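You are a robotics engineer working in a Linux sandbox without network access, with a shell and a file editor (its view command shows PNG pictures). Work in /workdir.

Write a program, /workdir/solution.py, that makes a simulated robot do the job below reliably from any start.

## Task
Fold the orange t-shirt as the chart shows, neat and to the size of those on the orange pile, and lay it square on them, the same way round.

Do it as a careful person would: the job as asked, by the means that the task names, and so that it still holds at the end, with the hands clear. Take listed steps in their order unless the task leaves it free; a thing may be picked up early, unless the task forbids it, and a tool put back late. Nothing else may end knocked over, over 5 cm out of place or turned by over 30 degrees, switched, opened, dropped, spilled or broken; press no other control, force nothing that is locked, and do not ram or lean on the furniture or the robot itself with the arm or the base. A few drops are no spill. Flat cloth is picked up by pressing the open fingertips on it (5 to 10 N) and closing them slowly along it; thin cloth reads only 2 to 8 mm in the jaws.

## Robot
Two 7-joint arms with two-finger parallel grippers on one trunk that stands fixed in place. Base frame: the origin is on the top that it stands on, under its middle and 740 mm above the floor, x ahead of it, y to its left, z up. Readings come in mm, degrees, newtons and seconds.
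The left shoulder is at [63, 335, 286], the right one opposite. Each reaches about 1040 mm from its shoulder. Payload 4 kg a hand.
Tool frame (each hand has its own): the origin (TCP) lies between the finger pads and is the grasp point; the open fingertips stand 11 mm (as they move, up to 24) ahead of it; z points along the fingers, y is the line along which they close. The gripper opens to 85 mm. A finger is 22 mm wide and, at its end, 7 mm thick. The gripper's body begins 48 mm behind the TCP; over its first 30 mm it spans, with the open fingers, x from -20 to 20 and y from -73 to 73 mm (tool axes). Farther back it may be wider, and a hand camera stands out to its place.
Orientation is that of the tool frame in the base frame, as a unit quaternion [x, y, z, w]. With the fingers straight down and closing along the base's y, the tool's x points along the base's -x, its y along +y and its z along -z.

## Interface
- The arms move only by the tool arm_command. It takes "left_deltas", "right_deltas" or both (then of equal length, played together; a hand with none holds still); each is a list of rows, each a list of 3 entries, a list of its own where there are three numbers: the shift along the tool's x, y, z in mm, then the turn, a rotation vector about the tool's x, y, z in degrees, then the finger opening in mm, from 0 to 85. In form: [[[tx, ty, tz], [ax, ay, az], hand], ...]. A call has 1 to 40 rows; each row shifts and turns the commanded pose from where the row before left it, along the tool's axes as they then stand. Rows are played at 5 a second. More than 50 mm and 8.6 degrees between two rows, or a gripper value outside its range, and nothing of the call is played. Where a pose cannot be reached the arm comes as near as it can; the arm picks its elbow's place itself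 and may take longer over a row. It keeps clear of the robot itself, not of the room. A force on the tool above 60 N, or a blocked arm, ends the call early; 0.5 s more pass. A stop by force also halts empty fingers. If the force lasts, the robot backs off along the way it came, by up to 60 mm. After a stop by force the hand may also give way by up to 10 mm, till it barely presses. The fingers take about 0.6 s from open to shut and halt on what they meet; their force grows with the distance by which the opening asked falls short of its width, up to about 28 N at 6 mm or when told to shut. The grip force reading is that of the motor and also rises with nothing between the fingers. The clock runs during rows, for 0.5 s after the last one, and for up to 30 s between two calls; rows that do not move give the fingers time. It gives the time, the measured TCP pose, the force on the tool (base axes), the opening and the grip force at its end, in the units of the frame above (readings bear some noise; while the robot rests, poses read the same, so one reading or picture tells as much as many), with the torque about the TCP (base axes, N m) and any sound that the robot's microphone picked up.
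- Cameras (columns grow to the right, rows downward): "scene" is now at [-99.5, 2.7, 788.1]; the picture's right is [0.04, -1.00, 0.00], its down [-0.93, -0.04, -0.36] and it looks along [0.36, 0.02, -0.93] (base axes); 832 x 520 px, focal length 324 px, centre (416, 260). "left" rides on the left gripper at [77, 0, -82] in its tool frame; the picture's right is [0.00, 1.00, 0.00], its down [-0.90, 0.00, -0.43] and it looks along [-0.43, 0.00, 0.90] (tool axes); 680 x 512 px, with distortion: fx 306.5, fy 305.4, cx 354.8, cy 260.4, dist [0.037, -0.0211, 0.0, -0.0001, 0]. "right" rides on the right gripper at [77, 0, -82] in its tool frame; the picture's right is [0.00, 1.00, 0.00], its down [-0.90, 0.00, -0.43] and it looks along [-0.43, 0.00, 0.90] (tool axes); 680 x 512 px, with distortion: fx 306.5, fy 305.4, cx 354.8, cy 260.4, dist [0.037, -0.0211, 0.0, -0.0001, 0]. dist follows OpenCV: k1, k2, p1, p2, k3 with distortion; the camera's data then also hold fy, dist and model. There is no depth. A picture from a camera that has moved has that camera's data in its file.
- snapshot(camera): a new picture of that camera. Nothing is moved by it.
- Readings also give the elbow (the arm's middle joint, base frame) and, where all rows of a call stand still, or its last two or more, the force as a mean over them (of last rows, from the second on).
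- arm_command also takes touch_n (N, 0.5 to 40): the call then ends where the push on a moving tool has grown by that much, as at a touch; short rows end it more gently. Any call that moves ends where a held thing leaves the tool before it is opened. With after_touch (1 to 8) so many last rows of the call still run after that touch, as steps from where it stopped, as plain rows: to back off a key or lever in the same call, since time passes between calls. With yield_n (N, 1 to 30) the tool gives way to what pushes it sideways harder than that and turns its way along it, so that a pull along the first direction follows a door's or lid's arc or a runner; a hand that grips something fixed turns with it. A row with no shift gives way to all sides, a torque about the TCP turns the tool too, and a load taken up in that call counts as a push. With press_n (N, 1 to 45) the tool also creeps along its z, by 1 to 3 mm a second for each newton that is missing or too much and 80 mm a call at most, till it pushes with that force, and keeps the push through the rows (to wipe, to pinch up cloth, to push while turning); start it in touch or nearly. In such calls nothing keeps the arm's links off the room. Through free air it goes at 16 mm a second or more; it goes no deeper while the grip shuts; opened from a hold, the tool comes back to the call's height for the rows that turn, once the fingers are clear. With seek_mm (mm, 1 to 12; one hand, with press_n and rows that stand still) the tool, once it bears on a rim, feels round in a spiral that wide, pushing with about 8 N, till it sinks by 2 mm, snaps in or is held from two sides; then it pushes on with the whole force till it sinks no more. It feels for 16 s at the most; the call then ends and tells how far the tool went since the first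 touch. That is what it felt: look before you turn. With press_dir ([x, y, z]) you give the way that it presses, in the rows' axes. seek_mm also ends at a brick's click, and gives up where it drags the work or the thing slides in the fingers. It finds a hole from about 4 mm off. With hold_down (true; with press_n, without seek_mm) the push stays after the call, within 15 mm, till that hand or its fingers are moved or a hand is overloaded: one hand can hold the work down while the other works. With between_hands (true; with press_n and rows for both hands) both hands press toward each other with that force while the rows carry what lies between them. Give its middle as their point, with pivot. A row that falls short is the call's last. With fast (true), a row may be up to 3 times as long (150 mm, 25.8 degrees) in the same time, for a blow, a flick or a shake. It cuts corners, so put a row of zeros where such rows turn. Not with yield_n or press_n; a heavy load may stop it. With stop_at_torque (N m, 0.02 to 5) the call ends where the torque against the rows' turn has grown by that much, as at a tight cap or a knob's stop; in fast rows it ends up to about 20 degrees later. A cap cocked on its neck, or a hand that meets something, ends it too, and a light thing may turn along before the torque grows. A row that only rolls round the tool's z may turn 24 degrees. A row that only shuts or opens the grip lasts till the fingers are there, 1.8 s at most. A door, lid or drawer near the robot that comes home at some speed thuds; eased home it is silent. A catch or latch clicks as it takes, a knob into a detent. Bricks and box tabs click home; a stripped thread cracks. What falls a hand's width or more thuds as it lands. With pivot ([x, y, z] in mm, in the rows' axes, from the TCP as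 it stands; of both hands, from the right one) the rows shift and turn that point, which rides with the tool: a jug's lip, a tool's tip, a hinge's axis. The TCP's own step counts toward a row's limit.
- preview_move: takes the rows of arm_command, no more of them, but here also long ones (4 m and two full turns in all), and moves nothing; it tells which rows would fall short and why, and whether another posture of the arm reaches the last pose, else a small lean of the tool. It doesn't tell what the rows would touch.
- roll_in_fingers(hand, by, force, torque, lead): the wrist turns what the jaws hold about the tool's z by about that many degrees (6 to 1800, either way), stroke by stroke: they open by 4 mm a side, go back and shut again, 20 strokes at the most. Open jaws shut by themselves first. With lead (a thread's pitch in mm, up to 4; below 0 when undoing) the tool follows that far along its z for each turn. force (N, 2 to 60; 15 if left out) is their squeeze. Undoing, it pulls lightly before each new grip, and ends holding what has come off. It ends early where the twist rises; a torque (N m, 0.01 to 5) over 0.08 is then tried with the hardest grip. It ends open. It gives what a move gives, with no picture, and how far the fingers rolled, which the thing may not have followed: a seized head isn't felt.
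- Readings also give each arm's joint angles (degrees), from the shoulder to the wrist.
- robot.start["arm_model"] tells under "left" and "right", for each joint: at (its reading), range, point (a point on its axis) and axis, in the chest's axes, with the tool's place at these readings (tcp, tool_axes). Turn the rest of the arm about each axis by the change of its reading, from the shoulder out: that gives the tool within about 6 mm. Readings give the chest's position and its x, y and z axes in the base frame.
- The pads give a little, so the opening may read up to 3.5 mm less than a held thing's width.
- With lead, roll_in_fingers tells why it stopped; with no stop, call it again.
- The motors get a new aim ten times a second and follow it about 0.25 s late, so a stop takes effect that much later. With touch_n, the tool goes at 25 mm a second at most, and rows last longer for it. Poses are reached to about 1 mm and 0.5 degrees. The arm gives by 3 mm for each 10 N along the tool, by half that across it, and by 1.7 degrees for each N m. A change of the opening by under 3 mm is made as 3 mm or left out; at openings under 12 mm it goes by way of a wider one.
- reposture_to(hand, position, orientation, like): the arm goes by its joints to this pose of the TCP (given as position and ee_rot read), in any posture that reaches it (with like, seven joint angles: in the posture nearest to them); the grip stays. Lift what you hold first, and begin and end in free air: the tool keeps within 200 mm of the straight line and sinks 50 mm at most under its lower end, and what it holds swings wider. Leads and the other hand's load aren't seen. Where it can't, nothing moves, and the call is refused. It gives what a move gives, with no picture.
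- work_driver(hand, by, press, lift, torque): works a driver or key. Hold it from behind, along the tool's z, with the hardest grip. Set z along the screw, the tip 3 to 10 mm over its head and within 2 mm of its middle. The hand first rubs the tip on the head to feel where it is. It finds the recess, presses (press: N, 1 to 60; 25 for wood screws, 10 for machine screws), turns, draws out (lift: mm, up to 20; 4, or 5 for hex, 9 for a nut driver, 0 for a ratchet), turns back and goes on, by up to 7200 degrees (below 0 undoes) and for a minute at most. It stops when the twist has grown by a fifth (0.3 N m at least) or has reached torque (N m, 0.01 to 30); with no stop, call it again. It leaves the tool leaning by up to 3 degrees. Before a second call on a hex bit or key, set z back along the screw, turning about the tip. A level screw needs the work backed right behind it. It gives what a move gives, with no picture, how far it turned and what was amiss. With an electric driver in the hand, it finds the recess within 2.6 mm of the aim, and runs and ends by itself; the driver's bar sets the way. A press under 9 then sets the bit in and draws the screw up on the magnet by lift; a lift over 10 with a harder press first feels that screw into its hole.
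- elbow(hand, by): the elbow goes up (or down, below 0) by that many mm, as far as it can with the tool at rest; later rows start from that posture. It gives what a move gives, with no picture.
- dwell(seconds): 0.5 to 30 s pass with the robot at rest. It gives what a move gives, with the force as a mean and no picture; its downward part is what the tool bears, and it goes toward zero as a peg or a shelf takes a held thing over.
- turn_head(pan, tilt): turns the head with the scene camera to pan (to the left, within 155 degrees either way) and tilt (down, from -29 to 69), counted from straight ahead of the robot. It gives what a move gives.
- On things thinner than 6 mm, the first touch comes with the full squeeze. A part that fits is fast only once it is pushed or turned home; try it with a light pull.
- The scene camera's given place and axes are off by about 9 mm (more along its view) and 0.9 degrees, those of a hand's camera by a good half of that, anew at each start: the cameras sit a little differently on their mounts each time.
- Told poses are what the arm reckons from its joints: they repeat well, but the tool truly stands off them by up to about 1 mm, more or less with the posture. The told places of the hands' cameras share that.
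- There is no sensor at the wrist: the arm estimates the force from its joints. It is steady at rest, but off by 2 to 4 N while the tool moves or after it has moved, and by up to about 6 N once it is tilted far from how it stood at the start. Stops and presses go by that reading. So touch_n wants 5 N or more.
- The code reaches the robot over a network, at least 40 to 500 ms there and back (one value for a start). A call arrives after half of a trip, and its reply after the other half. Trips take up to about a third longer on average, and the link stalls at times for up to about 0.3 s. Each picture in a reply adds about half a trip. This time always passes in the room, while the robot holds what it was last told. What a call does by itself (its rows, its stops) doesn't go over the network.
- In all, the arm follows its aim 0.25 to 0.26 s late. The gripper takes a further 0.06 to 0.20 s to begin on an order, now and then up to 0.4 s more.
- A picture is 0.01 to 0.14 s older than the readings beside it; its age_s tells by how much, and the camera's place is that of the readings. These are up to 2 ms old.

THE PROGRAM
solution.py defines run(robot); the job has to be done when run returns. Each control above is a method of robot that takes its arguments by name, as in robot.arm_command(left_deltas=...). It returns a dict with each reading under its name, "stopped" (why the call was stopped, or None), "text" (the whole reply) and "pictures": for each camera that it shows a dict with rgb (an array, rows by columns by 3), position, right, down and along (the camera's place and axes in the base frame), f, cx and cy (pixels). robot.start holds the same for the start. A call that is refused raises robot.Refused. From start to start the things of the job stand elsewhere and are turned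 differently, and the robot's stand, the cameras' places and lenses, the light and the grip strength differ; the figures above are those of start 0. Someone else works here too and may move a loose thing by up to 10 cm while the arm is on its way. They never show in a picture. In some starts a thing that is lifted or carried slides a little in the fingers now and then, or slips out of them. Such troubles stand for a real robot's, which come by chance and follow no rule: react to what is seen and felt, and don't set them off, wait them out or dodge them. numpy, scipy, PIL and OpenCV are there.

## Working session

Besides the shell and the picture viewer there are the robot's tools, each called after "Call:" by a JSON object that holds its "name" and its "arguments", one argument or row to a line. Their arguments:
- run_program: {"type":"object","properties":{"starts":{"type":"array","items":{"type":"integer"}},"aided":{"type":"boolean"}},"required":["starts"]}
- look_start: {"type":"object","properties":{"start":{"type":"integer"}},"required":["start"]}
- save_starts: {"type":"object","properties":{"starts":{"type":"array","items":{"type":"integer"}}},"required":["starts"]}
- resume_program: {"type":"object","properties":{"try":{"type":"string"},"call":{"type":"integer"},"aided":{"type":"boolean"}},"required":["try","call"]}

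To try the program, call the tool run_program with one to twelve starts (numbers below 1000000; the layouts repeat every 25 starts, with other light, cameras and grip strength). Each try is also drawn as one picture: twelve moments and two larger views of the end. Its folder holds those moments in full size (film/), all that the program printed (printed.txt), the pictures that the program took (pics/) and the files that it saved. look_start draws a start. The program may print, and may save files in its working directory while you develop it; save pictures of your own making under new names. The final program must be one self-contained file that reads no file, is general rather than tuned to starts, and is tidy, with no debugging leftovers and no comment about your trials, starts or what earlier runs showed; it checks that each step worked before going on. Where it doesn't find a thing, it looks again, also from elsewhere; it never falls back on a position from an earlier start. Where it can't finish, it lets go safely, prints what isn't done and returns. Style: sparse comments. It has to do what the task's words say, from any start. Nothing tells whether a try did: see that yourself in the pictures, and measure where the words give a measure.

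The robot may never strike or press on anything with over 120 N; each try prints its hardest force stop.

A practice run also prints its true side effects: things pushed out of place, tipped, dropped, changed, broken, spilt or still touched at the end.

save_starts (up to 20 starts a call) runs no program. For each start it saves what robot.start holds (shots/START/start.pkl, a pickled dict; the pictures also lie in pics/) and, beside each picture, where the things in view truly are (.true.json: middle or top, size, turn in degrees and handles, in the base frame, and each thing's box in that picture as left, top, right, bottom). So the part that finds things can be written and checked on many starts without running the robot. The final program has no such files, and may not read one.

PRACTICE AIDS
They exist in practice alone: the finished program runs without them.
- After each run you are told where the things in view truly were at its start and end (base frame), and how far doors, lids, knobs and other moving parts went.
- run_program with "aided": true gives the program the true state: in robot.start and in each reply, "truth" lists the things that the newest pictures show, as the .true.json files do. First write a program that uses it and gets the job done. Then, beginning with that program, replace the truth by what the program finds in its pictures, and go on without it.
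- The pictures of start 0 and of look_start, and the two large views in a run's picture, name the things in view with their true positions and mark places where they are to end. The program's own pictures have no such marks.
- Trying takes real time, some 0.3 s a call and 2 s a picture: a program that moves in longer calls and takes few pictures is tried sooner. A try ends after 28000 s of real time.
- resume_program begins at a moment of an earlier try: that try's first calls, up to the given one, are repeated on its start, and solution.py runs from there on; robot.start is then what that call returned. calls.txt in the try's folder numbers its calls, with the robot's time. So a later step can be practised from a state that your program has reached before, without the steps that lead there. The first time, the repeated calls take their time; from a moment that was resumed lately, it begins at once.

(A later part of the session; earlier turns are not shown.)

```bash
cd /workdir; cat dev/arms.py
```

```text
def relax(wish, weight, obstacles, spare, guess, firm=1.):
    """Bends a two-hand path (knots by 12) as little as it takes to be reachable and clear."""
    n = len(wish)
    diff = np.diff(np.eye(n), axis=0)
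    smooth = np.kron(diff.T @ diff, np.diag(np.tile([.12, .12, .12, .3, .35, .35], 2) ** 2))
    spring = smooth + np.diag(weight.ravel() ** 2)
    probes = np.r_[np.zeros((1, 12)), .05 * np.eye(12)]

    def cost(x):
        d = (x - wish).ravel()
        return d @ spring @ d + ((firm * strain(x[1:], obstacles, spare)) ** 2).sum()

    x, best = guess, cost(guess)
    for _ in range(25):
        if best < 1e-3:
            break
        r = firm * strain(x[:, None] + probes, obstacles, spare)
        r[0] = 0
        jac = (r[:, 1:] - r[:, :1]) / .05
        hess = spring.copy()
        for i in range(n):
            hess[12 * i:12 * i + 12, 12 * i:12 * i + 12] += jac[i] @ jac[i].T
        grad = spring @ (x - wish).ravel() + (jac @ r[:, 0, :, None]).ravel()
        step = -np.linalg.solve(hess, grad).reshape(n, 12)
        step *= min(1, 40 / max(abs(step).max(), 1e-9))
        trials = ((cost(x + k * step), x + k * step) for k in (1, .4, .15, .05))
        lower, trial = next((t for t in trials if t[0] < best), (None, None))
        if trial is None:
            break
        x, gain, best = trial, best - lower, lower
        if gain < .003 * best:
            break
    return x, best + 2 * (strain(rows_of(x), obstacles) ** 2).sum()


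def choose_leans(path, weight, obstacles, spare, turns):
    """Gives each hand in turn the smoothest run of leans that is reachable and clear."""
    jump = .25 * ((LEANS[:, None] - LEANS) ** 2).sum(-1)
    path = path.copy()
    for i in turns:
        own, other = slice(6 * i, 6 * i + 6), slice(6 - 6 * i, 12 - 6 * i)
        poses = path[:, None, own].repeat(len(LEANS), 1)
        poses[..., 4:] = LEANS
        balls, over = arm_strain(HANDS[i], poses, obstacles, spare)
        clash = pair_strain(balls, arm_shape(HANDS[1 - i], path[:, None, other])[0], spare)
        pull = (LEANS - path[:, None, own][..., 4:]) * weight[:, None, own][..., 4:]
        cost = (over ** 2).sum(-1) + .3 * (clash ** 2).sum(-1) + (pull ** 2).sum(-1)
        for k in range(1, len(path)):
            cost[k] += (cost[k - 1] + jump).min(1)
        pick = cost[-1].argmin()
        for k in range(len(path) - 1, 0, -1):
            if weight[k, own][4] < 5:
                path[k, own] = poses[k, pick]
            pick = (cost[k - 1] + jump[pick]).argmin()
    return path


def detour(start, goal, obstacles):
    """The best chain of random stops between two poses of both hands."""
    rng = np.random.default_rng(0)
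    share, stray = (rng.choice(values, (700, 2)).repeat(6, 1) for values in ((0, 0, .5, 1, 1), (0, 1, 1)))
    stops = start + share * (goal - start) + stray * rng.normal(0, np.tile([110, 110, 90, 40, 15, 15], 2), (700, 12))
    stops[:, 2::6] = stops[:, 2::6].clip(100, 480)
    stops = rng.permutation(np.unique(stops, axis=0))
    stops = np.vstack([start, goal, stops[np.argsort(strain(stops, obstacles, 5.).max(-1), kind="stable")[:56]]])
    i, j = np.triu_indices(len(stops), 1)
    samples = stops[i, None] + np.linspace(.04, .96, 12)[:, None] * (stops[j] - stops[i])[:, None]
    graph = np.zeros((len(stops),) * 2)
    graph[i, j] = 1 + knots(stops[j] - stops[i]) * (1 + (strain(samples, obstacles) ** 2).sum(-1).mean(-1) / 30)
    onward, chain = dijkstra(graph, False, 1, True)[1], [0]
    while onward[chain[-1]] != 1:
        chain.append(onward[chain[-1]])
    return stops[chain[1:]]


def rows_of(path, mm=46.):
    """A two-hand path in even steps that fit the rows of a command."""
    clock = np.r_[0, np.cumsum(knots(np.diff(path, axis=0), mm, 7.8) + 1e-6)]
    ticks = np.linspace(0, clock[-1], int(np.ceil(clock[-1])) + 1)[1:]
    return np.stack([np.interp(ticks, clock, column) for column in path.T], -1)


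def knots(change, mm=60., degrees=25.):
    """How many steps of that size a change of both hands' poses takes."""
    d = change.reshape(change.shape[:-1] + (2, 6))
    return np.maximum((norm(d[..., :3]) + .4 * norm(d[..., 4:])) / mm, norm(d[..., 3:]) / degrees).max(-1)


# ---------------------------------------------------------------- motion

# How firmly each number of a pose is kept.
FIXED = vec(30, 30, 30, 30, 30, 30)
ON_TRACK = vec(5, 5, 5, .4, .2, .2)
WIPING = vec(.7, .7, 8, .2, .4, .4)
ROUGHLY = vec(.4, .4, 3, .1, .2, .2)
PARKED = vec(.3, .3, .3, .02, .1, .1)
LOOSE = vec(.06, .06, .08, .03, .05, .05)

# A pinch: where it ends, the direction in which the fingers close, and by how much that may be off.
Grip = namedtuple("Grip", "point closing slack")
# A moment of a carry: a point for each grip, and how far the cloth has turned since the pinch.
Key = namedtuple("Key", "points turn")
# Two grips, the fingers' opening for them, the track from there and the direction in which the cloth is laid.
# In a scoop the hand leans by that angle: the inner finger pins the layers, the outer one ploughs along the table.
# A hand that has to lean forward wraps cloth round its finger, so it stops short by `wraps` mm a degree.
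Move = namedtuple("Move", "grips bite track onward scoop wraps", defaults=[np.zeros(2), 0., .6])
LAY_LEAN, PUSH, EMPTY = 15., 7.5, .9


def plough(move, grip):
    """How the hand moves while its fingers close."""
    half = move.bite / 2 * (move.scoop > 0)
    return np.r_[half * way(grip.closing), -max(2, half * np.sin(np.radians(move.scoop)) - 2.5)]


class Arms:
    def __init__(self, robot):
        self.robot, self.obstacles, self.trail, self.outward = robot, [], [], np.zeros(2)
        self.pose, self.opening, self.holding = {}, {}, {}
        self.hook = None  # DEV
        self.read(robot.start)
        for h in HANDS:
            width = robot.start[h + "_gripper_width"]
            self.opening[h] = min(width, 85.) if width > 12 else 0.

    def read(self, reply):
        self.reply = reply
        for h in HANDS:
            rot = Rotation.from_quat(reply[h + "_ee_rot"])
            z = rot.apply([0, 0, 1])
            lean = unit(z[:2]) * np.degrees(np.arccos(np.clip(-z[2], -1, 1)))
            x = (Rotation.from_rotvec(np.radians([-lean[1], lean[0], 0])) * rot).apply([-1, 0, 0])
            tip = reply[h + "_position"] + TCP_TO_TIP * z
            roll = reply[h + "_joint angles"][6] * (-1 if h == "left" else 1)
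            near = heading(h, tip - WRIST_TO_TIP * z) + 180 + roll
            self.pose[h] = np.r_[tip, near + wrap(angle(x) - near), lean]

    def deltas(self, hand, path, widths):
        poses = np.vstack([self.pose[hand], path])
        axes = tool_axes(poses)
        back = np.swapaxes(axes[:-1], 1, 2)
        shifts = (back @ np.diff(poses[:, :3] - TCP_TO_TIP * axes[..., 2], axis=0)[..., None])[..., 0]
        turns = Rotation.from_matrix(back @ axes[1:]).as_rotvec(degrees=True)
        shifts *= np.minimum(1, 49.9 / norm(shifts).clip(1))[:, None]
        turns *= np.minimum(1, 8.55 / norm(turns).clip(1))[:, None]
        return [[s.tolist(), t.tolist(), float(w)] for s, t, w in zip(shifts, turns, widths)]

    def send(self, paths, openings=None, **options):
        """Plays up to 40 poses for each hand in paths; tells whether the hands got there."""
        widths = {h: (openings or {}).get(h, [self.opening[h]] * len(path)) for h, path in paths.items()}
        rows = {h + "_deltas": self.deltas(h, path, widths[h]) for h, path in paths.items()}
        self.read(self.robot.arm_command(**rows, **options))
        self.opening.update({h: widths[h][-1] for h in paths})
        log_move(self, paths)  # DEV
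        return not self.reply["stopped"] and all(
            norm(self.pose[h][:3] - path[-1, :3]) < 12 and norm(self.pose[h][3:] - path[-1, 3:]) < 8
            for h, path in paths.items())

    def both(self):
        return np.r_[self.pose["left"], self.pose["right"]]

    def route(self, ways, spare=0., poses=None, firm=False):
        """ways: for each moving hand, a list of (pose, weight). Returns knots, their legs and the cost."""
        poses = poses or self.pose
        wish, weight, legs = [np.r_[poses["left"], poses["right"]]], [np.r_[FIXED, FIXED]], [0]
        last = weight[0]
        for i in range(max(map(len, ways.values()))):
            aims = [ways[h][i] if h in ways else (poses[h], FIXED) for h in HANDS]
            goal, hold = (np.concatenate(part) for part in zip(*aims))
            start = wish[-1]
            n = int(np.ceil(max(knots(goal - start), .01)))
            for k in range(1, n + 1):
                wish.append(start + (goal - start) * k / n)
                weight.append(hold if k == n else np.minimum(hold, last))
                legs.append(i)
            last = hold
        wish, weight, legs = np.array(wish), np.array(weight), np.array(legs)
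        task = wish, weight, self.obstacles, spare
        path, cost = relax(*task, wish)
        for turns in ((0, 1), (1, 0), (0, 1, 0, 1), (1, 0, 1, 0))[:4 if firm else 2]:
            if cost > 200:
                path, cost = min((path, cost), relax(*task, choose_leans(*task, turns)), key=lambda found: found[1])
        if spare and cost > 200:
            path, cost = min((path, cost), relax(*task, self.route(ways, 0., poses)[0]), key=lambda found: found[1])
        if firm and strain(rows_of(path, 25.), self.obstacles, spare).max() > 2:
            a, b = ((np.arange(2 * len(path) - 1) + k) // 2 for k in (0, 1))
            task = (wish[a] + wish[b]) / 2, np.minimum(weight[a], weight[b]), self.obstacles, spare
            path, legs = relax(*task, (path[a] + path[b]) / 2, 6.)[0], legs[b]
        return path, legs, cost

    def clear(self, rows):
        """How many of the rows can be played before the arms would meet something."""
        worst = strain(np.vstack([self.both(), rows]), self.obstacles).max(-1)
        meets = worst > max(worst[0] + 5, 38)
        return max(meets.argmax() - 4, 0) if meets.any() else len(rows)

    def follow(self, ways, step=46., opening=None, leave=0):
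        """Plays all but the last `leave` legs. If the arms fall short, it plans anew: with more room, then skipping a leg."""
        for spare, skip in ((2., 0), (7., 0), (14., 0), (7., 1), (7., 1)):
            ways = {h: w[min(skip, len(w) - 1 - leave):] for h, w in ways.items()}
            path, legs, _ = self.route(ways, spare, firm=True)
            path = path[legs <= legs[-1] - leave]
            rows = rows_of(path, step)
            log_plan(rows, self.obstacles)  # DEV
            if self.clear(rows) < len(rows):
                continue
            swing = max(np.ptp(heading(h, wrist_of(rows[:, 6 * i:6 * i + 6]))) for i, h in enumerate(HANDS))
            for part in np.array_split(rows, int(max(len(rows) / 40.5, min(swing / 60, len(rows) / 6))) + 1):
                paths = {h: part[:, 6 * i:6 * i + 6] for i, h in enumerate(HANDS) if h in ways}
                arrived = self.send(paths, {h: [w] * len(part) for h, w in (opening or {}).items()})
                self.raise_elbows()
                self.trail += list(part[:knots(part - self.both()).argmin() + 1][::-3][::-1])
                if not arrived:
                    break
            else:
                return True
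            knot = knots(path - self.both()).argmin()
            ways = {h: w[legs[min(knot + 1, len(path) - 1)]:] for h, w in ways.items()}
        return False

    def travel(self, goals, opening=None, hold=FIXED):
        """Empty hands go up, across and down to their goals; by a detour, if they would meet."""
        rise, goal = self.both(), np.concatenate([goals[h] for h in HANDS])
        over, high = goal.copy(), np.minimum(rise, goal)[2::6].clip(100)
        rise[2::6], over[2::6] = np.maximum(high, rise[2::6]), np.maximum(high, goal[2::6])

        def ways(stops):
            chain = [(rise, ROUGHLY), *((stop, LOOSE) for stop in stops), (over, np.minimum(hold, ROUGHLY)), (goal, hold)]
            return {h: [(poses[6 * i:6 * i + 6], weight) for poses, weight in chain] for i, h in enumerate(HANDS)}

        def worst(choice):
            return strain(rows_of(self.route(choice)[0]), self.obstacles).max()

        middle = (rise + over) / 2
        middle[2::6] += (.2 * norm((over - rise).reshape(2, 6)[:, :2])).clip(None, 60)
        choice = ways([middle])
        if worst(choice) > 7:
            choice = min(choice, ways(detour(rise, over, self.obstacles)), key=worst)
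            log('   detour', len(choice['left']))  # DEV
        return self.follow(choice, opening=opening)

    def drift(self, hand):
        return norm(self.reply[hand + "_elbow"] - arm_shape(hand, self.pose[hand])[0][ELBOW])

    def raise_elbows(self):
        """The elbows lag sideways in long swings, and then get in the other arm's way."""
        for h in HANDS:
            if self.drift(h) > 60 and self.pose[h][2] > 45:
                before = self.drift(h), self.reply['time']  # DEV
                self.read(self.robot.elbow(hand=h, by=300))
                log('   elbow', h, I([before[0], self.drift(h)]), '%.1f' % (self.reply['time'] - before[1]), I(self.reply[h + '_joint angles']))  # DEV

    def unwind(self):
        """Brings the shoulder joints back to the middle of their ranges; the hands have to be in free air."""
        for h, sign in zip(HANDS, (-1, 1)):
            joints = self.reply[h + "_joint angles"]
            if abs(joints[2]) > 12 or joints[1] < 0:
                ahead = heading(h, self.pose[h])
                like = [sign * ahead, 20, 0, 100, 0, 60, sign * (self.pose[h][3] - ahead - 180)]
                with suppress(self.robot.Refused):
                    self.read(self.robot.reposture_to(
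                        hand=h, position=self.reply[h + "_position"], orientation=self.reply[h + "_ee_rot"],
                        like=[float(q) for q in like]))

    def stances(self, hand, move, i, yaw):
        """The hand's best poses with their costs, at the start of grip i and at each key."""
        grip = move.grips[i]
        off, lean = lattice(np.linspace(-grip.slack, grip.slack, 3), np.arange(-44, 45, 4)).reshape(-1, 2).T
        # Leaning, the fingertips touch with a corner.
        corner = 11 * np.cos(np.radians(lean)) * np.clip(lean / 10, -1, 1)
        ahead = way(yaw + off)
        poses = np.c_[grip.point[:2] - plough(move, grip)[:2] + ahead * corner[:, None],
                      grip.point[2] + 11 * abs(np.sin(np.radians(lean))), yaw + off,
                      ahead * lean[:, None] + move.scoop * way(grip.closing + off)]
        sets = [(poses, (lean / (2.5 if move.scoop else 4)) ** 2 + (5 * off / grip.slack) ** 2 + ((yaw - self.pose[hand][3]) / 60) ** 2)]
        for key in move.track:
            easy = heading(hand, key.points[i]) + 180
            twisted = np.clip(yaw + key.turn, easy - 145, easy + 145)
            poses = np.c_[np.tile(np.r_[key.points[i], twisted], (len(LEANS), 1)), LEANS]
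            sets.append((poses, (norm(LEANS) / 12) ** 2 + ((twisted - yaw - key.turn) / 4) ** 2))
        found = []
        for poses, cost in sets:
            balls, over = arm_strain(hand, poses, self.obstacles)
            cost = cost + (over ** 2).sum(-1)
            keep = np.argsort(cost)[:36]
            found.append((poses[keep], balls[keep], cost[keep]))
        return found

    def holds(self, move, count):
        """The best ways for the two hands to take two grips, judged at each key by itself: (cost, poses)."""
        options = {}
        for h, (i, grip) in product(HANDS, enumerate(move.grips)):
            ahead = heading(h, grip.point) + 180
            yaws = ahead + wrap(grip.closing + 90 - ahead) + 180 * np.arange(-2, 3)
            options[h, i] = [self.stances(h, move, i, yaw) for yaw in yaws if abs(yaw - ahead) < 200]
        pairs = [(sum(s[2][0] for s in a + b), hands, a, b) for hands in (HANDS, HANDS[::-1])
                 for a, b in product(options[hands[0], 0], options[hands[1], 1])]
        found = []
        for least, hands, a, b in sorted(pairs, key=lambda pair: pair[0]):
            if len(found) >= count and least > found[count - 1][0]:
                break
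            costs = [p[2][:, None] + q[2] + (pair_strain(p[1][:, None], q[1], 12.) ** 2).sum(-1) for p, q in zip(a, b)]
            i, j = np.unravel_index(costs[0].argmin(), costs[0].shape)
            found.append((sum(c.min() for c in costs), dict(zip(hands, (a[0][0][i], b[0][0][j])))))
            found.sort(key=lambda hold: hold[0])
        return found[:count]

    def choose(self, move):
        """The cost and the hands' poses, in the grips' order, from which they can best follow the track."""
        best = (np.inf, None)
        for cost, poses in self.holds(move, 5):
            if cost < best[0]:
                ways = self.along(self.grasp(poses, move), move, poses)
                best = min(best, (cost + self.route(ways, 0., poses)[2], poses), key=lambda hold: hold[0])
        return best

    @staticmethod
    def grasp(poses, move):
        return {h: (pose[3], pose[:2] + plough(move, grip)[:2] - grip.point[:2])
                for (h, pose), grip in zip(poses.items(), move.grips)}

    @staticmethod
    def along(holding, move, poses):
        """The ways of holding hands through the track's keys; they end leaning back toward the laid cloth."""
        ways = {}
        for i, (h, (yaw, offset)) in enumerate(holding.items()):
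            leans = np.linspace(poses[h][4:], -LAY_LEAN * move.onward, len(move.track) + 1)[1:]
            ways[h] = [(np.r_[Frame(key.points[i], key.turn).at(*offset), key.points[i, 2], yaw + key.turn, lean], ON_TRACK)
                       for key, lean in zip(move.track, leans)]
        return ways

    def hover(self, move):
        """Brings the open fingers over the grips; gives the poses at the cloth."""
        poses = self.choose(move)[1]
        log('take', I(self.choose(move)[0]) if 0 else '', {h: I(p) for h, p in poses.items()})  # DEV
        if not self.travel({h: p + vec(0, 0, 50, 0, 0, 0) for h, p in poses.items()}, dict.fromkeys(poses, move.bite)):
            raise Failed("the hands could not get over the cloth")
        return poses

    def descend(self, poses):
        if not self.follow({h: [(p + vec(0, 0, 1, 0, 0, 0), FIXED)] for h, p in poses.items()}, 25.):
            raise Failed("the hands could not get down to the cloth")

    def push(self, move, poses):
        """Presses the fingertips on the cloth, and keeps the push along the track, as far as that is clear."""
        self.descend(poses)
        path = self.route(self.along(self.grasp(poses, move), move, poses), 4., firm=True)[0]
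        rows = np.r_[np.tile(self.both(), (6, 1)), rows_of(path, 15.)][:40]
        rows[:, 2::6] = rows[0, 2::6]
        log_plan(rows, self.obstacles)  # DEV
        rows = rows[:max(self.clear(rows), 6)]
        self.send({h: rows[:, 6 * i:6 * i + 6] for i, h in enumerate(HANDS)}, press_n=PUSH)

    def take(self, move, poses, step):
        """Presses the open fingertips on the cloth, closes them slowly and lifts it to the first key."""
        self.descend(poses)
        closing = vec(1, 1, 1, .8, .6, .4, .2, 0, 0, 0)
        self.send({h: self.pose[h] + np.outer(1 - closing, np.r_[plough(move, grip), 0, 0, 0])
                   for h, grip in zip(poses, move.grips)}, {h: move.bite * closing for h in poses}, press_n=PUSH)
        self.holding, self.outward = self.grasp(poses, move), -way(move.grips[0].closing)
        self.trail = [self.both() + np.tile([0, 0, 14, 0, 0, 0], 2)]
        if min(self.held()) < EMPTY:
            raise Failed("the fingers missed the cloth")
        self.carry(move, step, 0, 1)

    def held(self):
        return [self.reply[h + "_gripper_width"] for h in self.holding]

    def carry(self, move, step, start=1, stop=None):
        """Follows that part of the track. On the last part, a hand that loses the cloth just goes along."""
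        ways = self.along(self.holding, move._replace(track=move.track[start:]), self.pose)
        if stop is None and move.onward.any():
            for h, end in zip(HANDS, self.route(ways)[0][-1].reshape(2, 6)):
                for pose, _ in ways[h][-2:]:
                    pose[:3] += max(end[4:] @ move.onward - 10, 0) * np.r_[-move.wraps * move.onward, .3]
        leave = len(move.track[stop:]) if stop else 0
        if not self.follow(ways, step, leave=leave) and any(norm(self.pose[h][:3] - ways[h][-1 - leave][0][:3]) > 30 for h in ways):
            raise Failed("a hand fell short")
        if stop and min(self.held()) < EMPTY:
            raise Failed("the cloth slipped from the fingers")

    def lay(self, move, step, start=1):
        self.carry(move, step, start)
        self.hook and self.hook()  # DEV
        self.let_go(move.onward, move.track[-1].points[:, 2] - 6, max(move.bite - 8, 42))

    def stroke(self, hand, points, degrees, other, spot):
        """A hand's shut fingertips trail through the points in that direction, while the other's hold the spot down."""
        easy, lean = heading(hand, points[0]) + 180, LAY_LEAN * way(degrees)
        poses = np.c_[points, np.tile(np.r_[easy + (degrees - easy) % 180 - 90, -lean], (len(points), 1))]
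        above = np.r_[spot + vec(0, 0, 55), heading(other, spot) + 180, lean]
        if not self.travel({hand: poses[0], other: above}, dict.fromkeys(HANDS, 0.), ON_TRACK):
            raise Failed("the hands could not get over the pile")
        dip = abs(tool_axes(self.pose[other])[2, :2]) @ vec(11, 7)
        if not self.follow({other: [(np.r_[spot + vec(0, 0, dip), self.pose[other][3:]], ON_TRACK)]}, 20.):
            raise Failed("a hand could not get down to the pile")
        down = (-tool_axes(self.pose[other])[2]).tolist()
        self.send({other: np.tile(self.pose[other], (8, 1))}, press_n=PUSH, press_dir=down, hold_down=True)
        self.follow({hand: [(pose, WIPING) for pose in poses[1:]]}, 16.)

    def put_back(self):
        """Lays what the hands still hold down where they took it."""
        if self.holding:
            self.follow({h: [(poses[6 * i:6 * i + 6], ON_TRACK) for poses in self.trail[::-1]]
                         for i, h in enumerate(HANDS)}, 26.)
            self.let_go(self.outward, (18., 18.))

    def let_go(self, onward=np.zeros(2), levels=(0., 0.), sweep=42.):
        """Opens the fingers; sweeping on at its level, each hand's hinder finger wipes the pinched end flat."""
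        width = 20 + 2 * min(max(self.held(), default=0), 8)
        levels, self.holding = dict(zip(self.holding, levels)), {}
        if levels and not onward.any():
            self.send({h: np.tile(self.pose[h], (2, 1)) for h in levels}, {h: [36.] * 2 for h in levels})
        elif levels:
            self.follow(self.wiping(levels, (width / 2 - 3) * onward, width)[0], 9., dict.fromkeys(levels, width))
            ways, ends = self.wiping(levels, sweep * onward, width)
            # Fingers that have to point forward would shovel the cloth along, so they back out instead.
            for h in levels:
                if ends[h][4:] @ onward > 24:
                    log('   back out', h)  # DEV
                    ways[h] = [(self.pose[h] - np.r_[50 * tool_axes(self.pose[h])[:, 2], 0, 0, 0], WIPING)]
            self.follow(ways, 14.)

    def wiping(self, levels, shift, width):
        """The ways and end poses for that shift, with the hinder fingertips level however the hands have to lean."""
        ways = {h: [(self.pose[h] + np.r_[shift, 0, 0, 0, 0], WIPING)] for h in levels}
        for _ in range(2):
            ends = dict(zip(HANDS, self.route(ways, 2.)[0][-1].reshape(2, 6)))
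            for h, level in levels.items():
                axes = tool_axes(ends[h])
                dip = (width / 2 + 7) * axes[2, 1] * np.sign(axes[:2, 1] @ shift)
                ways[h][0][0][2] = level + 11 * abs(axes[2, 0]) + max(dip, -dip - 10)
        return ways, ends
```

```bash
cd /workdir; cat dev/plan.py
```

```text
# ---------------------------------------------------------------- the moves

POSTS, POST_RADII = vec((60, 330), (60, -330), (0, 0)), vec(52, 52, 44)
# The fingers' opening at an edge, and how far inside that edge the cloth is then held.
BITE, GATHER = 36., 25.


def edge_grips(frame, points, inward, z):
    """One finger comes down beyond the cloth's edge and one on it."""
    closing = frame.degrees + inward
    return [Grip(raised(p + (GATHER - BITE / 2) * way(closing), z), closing, 10.) for p in frame.world(points)]


def scooping(frame, pins, inward, bite, lean, track, onward):
    z = 2 + (bite / 2 + 7) * np.sin(np.radians(lean))
    return Move([Grip(raised(p, z), frame.degrees + inward, 10.) for p in frame.world(pins)], bite, track, onward, lean)


def spots(grips):
    return np.array([grip.point[:2] for grip in grips])


def swing(start, goal, v, z):
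    """Keys that take cloth, hanging from the points v of a frame, round the trunk to another frame."""
    turn, keys = wrap(goal.degrees - start.degrees), []
    for share in np.linspace(0, 1, 5):
        x, y = start.origin + share * (goal.origin - start.origin)
        room = (abs(v).max() + 145) ** 2 - (y - POSTS[:, 1]) ** 2
        if share < 1:
            x = max([x, *(POSTS[room > 0, 0] + np.sqrt(room[room > 0]))])
        keys.append(Key(raised(Frame((x, y), start.degrees + share * turn).at(0., v), z), share * turn))
    return keys


def spreading(hem, place, partly=False):
    """Lifts the shirt by its hem till it hangs free, and lays it down from the collar on; partly: with that end heaped."""
    start = Frame(hem.corners.mean(0), angle(hem.corners[1] - hem.corners[0]) - 90)
    grips = [Grip(raised(p, 4.), start.degrees + 90, 12.) for p in hem.corners + 24 * hem.inward]
    v = vec(-168, 168)
    ahead, width, descent = (310, .75, [(310, 330)]) if partly else (465, 1, [(440, 430), (345, 325)])
    track = [Key(raised(spots(grips), 200.), 0.), *swing(start, Frame(place.at(ahead), place.degrees), width * v, 490.)]
    track += [Key(raised(place.at(u, v), z), track[-1].turn) for u, z in (*descent, (175, 160), (17, 14))]
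    return Move(grips, 40., track)


def side_fold(frame, points, side, crease, beneath=0.):
    """Takes a point near the hem and one of the sleeve over a crease; the sleeve lands on what lies beneath."""
    grips = edge_grips(frame, points, -90 * side, 4.)
    across = frame.at(points[:, 0], side * (2 * crease + vec(33, 32)) - points[:, 1]) - spots(grips)
    arc = ((.125, .275, 0), (.5, .425, 0), (.85, .25, 13), (1, 0, vec(20, 20 + beneath)))
    track = [Key(raised(spots(grips) + k * across, rise * norm(across) + z), 0.) for k, rise, z in arc]
    return Move(grips, BITE, track, -side * frame.v)


def sliding(frame, goal, points, z):
    """Pressed together at these points, all layers go along the table as one."""
    start, turn = frame.world(points), wrap(goal.degrees - frame.degrees)
    shift, track = (goal.world(points) - start).mean(0), []
    for share in np.linspace(0, 1, int(abs(turn) / 25) + 2)[1:]:
        between = Frame(start.mean(0) + share * shift, frame.degrees + share * turn)
        track.append(Key(raised(between.world(points - points.mean(0)), z), share * turn))
    return Move([Grip(raised(p, z), frame.degrees + 90, 60.) for p in start], 20., track)


def strip_slide(frame, goal, crease):
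    """Each hand takes the flank that leads, so that the cloth is drawn rather than pushed."""
    u = vec(50, 385)
    return sliding(frame, goal, np.c_[u, np.copysign(crease - 24, frame.local(goal.at(u))[:, 1])], 11.)


def pack_slide(frame, goal):
    return sliding(frame, goal, vec((-10, -78), (-10, 78)), 20.)


def shoulders_after(frame, pull):
    return Frame(frame.at(SHOULDER_LINE - pull), frame.degrees)


def hem_fold(frame, points, pull, shoulders):
    """Raises the hem so high that the shirt slides back by pull, and lays it just short of the shoulders."""
    gather, short = 30, 26
    v, top = points[:, 1], 220 - gather + 1.05 * (pull - 75)
    track = [Key(raised(frame.at(u, v), z), 0.) for u, z in ((gather - 15, 30), (0, top / 2), (20, top))]
    track += [Key(raised(shoulders.at(u - short - gather, v - v.mean()), z), wrap(shoulders.degrees - frame.degrees))
              for u, z in ((-180, 200), (-87, 158), (-20, 80), (0, 30))]
    return scooping(frame, points + vec(gather, 0), 0, gather + 8., 8., track, shoulders.u)


def transfer(frame, pins, bite, pile, top):
    """Lifts the folded shirt by two points of the end ahead and lays it on the pile with the other face up."""
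    u, v = pins.T
    track = [Key(raised(frame.at(u - back, v), z), 0.) for back, z in ((42, 100), (105, 190))]
    v, descent = 1.04 * v, ((218, 190), (123, 125), (38, 60), (-4, 24))
    track += swing(Frame(frame.at(u.mean() - 150), frame.degrees),
                   Frame(pile.at(u.mean() - descent[0][0] - 5), pile.degrees + 180), v, top + 245)
    track += [Key(raised(pile.at(u - back, -v), top + z), track[-1].turn) for back, z in descent]
    return scooping(frame, pins, 180, bite, 16., track, pile.u)


# ---------------------------------------------------------------- where to fold

# From this cost on, the arms can hardly follow a move.
AWKWARD = 2500.


def apart(a, b, by=1.):
    return norm(a.at(vec(0, 240)) - b.at(vec(0, 240))).max() > by


def facing(frame, end):
    """The frame with that end ahead: 1 is the collar's, -1 the fold's."""
    return Frame(frame.origin, frame.degrees + 90 * (1 - end))


def rectangle(back, front, half):
    return vec((front, half), (front, -half), (back, -half), (back, half))


class Table:
    """Maps of the distance from the front edge, the trunk, what the trunk hides, and all that is taken."""
    STEP, REACH = 5., 1300.

    def __init__(self, edge, on_table, pile, clutter, eye):
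        self.grid = lattice(*[np.arange(-self.REACH, self.REACH + 1, self.STEP)] * 2)
        local, known = edge.local(self.grid), edge.local(on_table)
        self.inside = local[..., 0]
        self.trunk = (norm(self.grid[..., None, :] - POSTS) - POST_RADII).min(-1)
        shadows = []
        for post in POSTS[:2]:
            u, v = np.moveaxis(Frame(post, angle(post - eye[:2])).local(self.grid), -1, 0)
            shadows.append(np.hypot(u.clip(None, 0), v) - (52 + .23 * u).clip(52, 110))
        self.seen = np.min([*shadows, np.hypot((self.grid[..., 0] - 70).clip(0), self.grid[..., 1]) - 38], axis=0)
        self.free = np.min([
            self.trunk, *shadows, known[:, 0].max() + 90 - local[..., 0],
            known[:, 1].max() + 55 - local[..., 1], local[..., 1] - known[:, 1].min() + 55,
            (abs(pile.frame.local(self.grid)) - vec(pile.length, pile.width) / 2).max(-1) - 24,
            *(norm(self.grid - point) - 130 for point in clutter)], axis=0)

    def read(self, field, points):
        i = np.rint((points + self.REACH) / self.STEP).astype(int).clip(0, len(field) - 1)
        return field[i[..., 0], i[..., 1]]

    def plans(self, crease):
        """Promising plans with their costs, best first."""
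        centres = self.grid[::2, ::2][((self.free > 85) & (self.inside > 90) & (self.trunk < 450))[::2, ::2]]
        frames = [Frame(-LENGTH / 2 * way(degrees), degrees) for degrees in np.arange(0, 360, 4)]

        def lack(field, wanted, points):
            return np.array([((wanted - self.read(field, centres[:, None] + f.world(points))).clip(0) ** 2).sum(-1)
                             for f in frames])

        def cramped(points):
            hidden = lack(self.seen, 15, np.r_[points, vec((LENGTH, 55), (LENGTH - 15, 0), (LENGTH, -55))])
            return .3 * lack(self.trunk, 65, points) + .003 * lack(self.trunk, 170, points) + .3 * hidden

        def overlap(outline):
            depth = depth_in(outline, lattice(*[np.arange(-400, 601, 10)] * 2))
            posts = np.array([f.local(POSTS - centres[:, None]) for f in frames])
            depth = ndimage.map_coordinates(depth, np.moveaxis(posts / 10 + 40, -1, 0), order=1, cval=-99)
            return 3 * ((POST_RADII + depth).clip(0) ** 2).sum(-1) + .5 * lack(self.free, 2, along(outline, 55.))

        flat, found = overlap(OUTLINE), []
        for side in (1, -1):
            near, far = (vec((20, HALF_WIDTH), SLEEVE) * vec(1, s) for s in (side, -side))
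            fold = vec((50, crease), (385, crease), (0, 80)) * vec(1, side)
            first = flat + lack(self.inside, 20, near) + lack(self.inside, 110, vec((0, 0), (LENGTH, 0)))
            first += .02 * lack(self.inside, HALF_WIDTH, vec((0, 0), (LENGTH, 0))) + cramped(near)
            second = overlap(np.c_[OUTLINE[:, 0], side * np.minimum(side * OUTLINE[:, 1], crease)])
            second += lack(self.inside, 12, np.r_[fold, far + vec((-10, 0), (-15, 37 * side))])
            second += .1 * lack(self.inside, 14, far) + cramped(np.r_[far, fold])
            held = np.array([centres[:, None] + f.world(fold[:2]) for f in frames])
            for i in np.argsort(second.min(1))[:50]:
                j = (second[i] + .2 * first[i].clip(0, 500)).argmin()
                far = (norm(held - held[i, j]) ** 2).sum(-1)
                total = first + .002 * far + 30 * (far > 0) + .03 * norm(np.diff(held - held[i, j], axis=-2))[..., 0] ** 2
                k, m = np.unravel_index(total.argmin(), total.shape)
                pair = [Frame(frames[a].origin + centres[b], frames[a].degrees) for a, b in ((k, m), (i, j))]
                found.append((second[i, j] + total[k, m], side, *pair))
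        distinct = []
        for plan in sorted(found, key=lambda plan: plan[0]):
            if all(plan[1] != other[1] or abs(wrap(plan[3].degrees - other[3].degrees)) > 7 for other in distinct):
                distinct.append(plan)
        return distinct[:10]

    def places(self, frame, outline):
        """Different frames, with their costs, to which a shirt of that outline can be slid."""
        middle, rim = outline.mean(0), along(outline - outline.mean(0), 45.)
        cloth, shifts = np.r_[rim, rim * vec(1, .3)], lattice(*[np.arange(-280, 281, 20)] * 2).reshape(-1, 2)

        def lack(turn, share, wishes):
            points = share * shifts[:, None] + Frame(frame.world(middle), frame.degrees + share * turn).world(cloth)
            return sum(k * ((least - self.read(field, points)).clip(0) ** 2).sum(-1) for k, field, least in wishes)

        at_end = (1, self.inside, 22), (.07, self.seen, 15), (.015, self.trunk, 60), (.7, self.free, 5)
        on_way = (.3, self.inside, -20), (.3, self.free, -15), (1, self.trunk, 0)
        found = [(.4 * lack(0, 0, at_end[:3])[0], frame)]
        for turn in range(-120, 121, 10):
            cost = 20 + .05 * norm(shifts) + .15 * abs(turn) + lack(turn, 1, at_end)
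            cost += sum(lack(turn, share, on_way) for share in (.25, .5, .75))
            for _ in range(5):
                i, turned = cost.argmin(), Frame((0, 0), frame.degrees + turn)
                found.append((cost[i], Frame(frame.world(middle) + shifts[i] - turned.world(middle), turned.degrees)))
                cost[norm(shifts - shifts[i]) < 55] = np.inf
        return found[:1] + sorted(found[1:], key=lambda place: place[0])[:70]


def easiest(arms, options):
    """Of options (cost, choice, weighted moves), the least cost and its choice: rehearsed roughly, then in full."""
    def rough(option):
        return option[0] + sum(k * arms.holds(move._replace(track=move.track[::-2]), 1)[0][0] for k, move in option[2])

    if not options:
        raise Failed("there is no room to fold the shirt")
    _t = _time.time()  # DEV
    bounds, best = [rough(option) for option in options], (np.inf, None)
    for i in np.argsort(bounds)[:12]:
        if bounds[i] + 15 < best[0]:
            cost, _, moves = options[i]
            best = min(best, (cost + sum(k * arms.choose(move)[0] for k, move in moves), i))
    o = options[best[1]]; log('plan', len(options), 'prior', I(o[0]), 'rough', I(bounds[best[1]]), [I(arms.choose(m)[0]) for _, m in o[2]], '%.0f s' % (_time.time() - _t), *[I(np.r_[f.origin, f.degrees]) if isinstance(f, Frame) else f for f in o[1]], 'stay' if best[1] == 0 else '', 'BEST')  # DEV
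    return best[0], options[best[1]][1]


def plan_spread(arms, hem, place):
    """The cost of spreading the loose shirt there, and the frame at which the hands have to change corners, if any."""
    options = [(arms.choose(spreading(hem, place))[0], None)]
    if options[0][0] > AWKWARD:
        for stop in (Frame(place.at(u), place.degrees) for u in (0, 50)):
            laid = Hem(stop.at(0., vec(-HALF_WIDTH, HALF_WIDTH)), way(stop.degrees + vec(45, -45)), None)
            options.append((AWKWARD + arms.choose(spreading(hem, stop, True))[0] + arms.choose(spreading(laid, place))[0], stop))
    log('   spread', I([o[0] for o in options]), I(np.r_[place.origin, place.degrees]), 'BEST') if len(options) > 1 else 0  # DEV
    return min(options, key=lambda option: option[0])


def plan_sides(table, arms, hem, crease):
    """The side that is folded first, and the shirt's frames for that fold and for the other one."""
    points, options = vec((20, HALF_WIDTH), SLEEVE), []
    for cost, side, first, second in table.plans(crease):
        moves = [side_fold(frame, points * vec(1, s), s, crease) for frame, s in ((first, side), (second, -side))]
        moves += [strip_slide(first, second, crease)] * int(apart(first, second))
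        cost += .3 * plan_spread(arms, hem, first)[0]
        options.append((cost, (side, first, second), [(.3, move) for move in moves]))
    return easiest(arms, options)[1]


def plan_hem(table, arms, frame, crease):
    """The frame for the hem's fold, and how far that fold pulls the shirt."""
    points, options = vec((0, 20 - crease), (0, crease - 20)), []
    for (cost, place), pull in product(table.places(frame, rectangle(-15, SHOULDER_LINE, crease)), (75., 120.)):
        moves = [(1, hem_fold(place, points, pull, shoulders_after(place, pull)))]
        moves += [(.3, strip_slide(frame, place, crease))] * int(apart(frame, place))
        options.append((cost + .5 * pull, (place, pull), moves))
    return easiest(arms, options)[1]


def plan_lift(table, arms, box, pile, top):
    """The frame from which the folded shirt is best taken to the pile, and by which end."""
    places = table.places(box.frame, rectangle(-box.length / 2 - 5, box.length / 2 + 10, box.width / 2))

    def by(end):
        options = []
        for cost, place in places:
            moves = [(1, transfer(facing(place, end), vec((64, -84), (64, 84)), 59., facing(pile.frame, end), top))]
            moves += [(.3, pack_slide(box.frame, place))] * int(apart(box.frame, place))
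            options.append((cost + AWKWARD * (end < 0), (place, end), moves))
        return easiest(arms, options)

    best = by(1)
    return (best if best[0] < AWKWARD else min(best, by(-1), key=lambda found: found[0]))[1]
```

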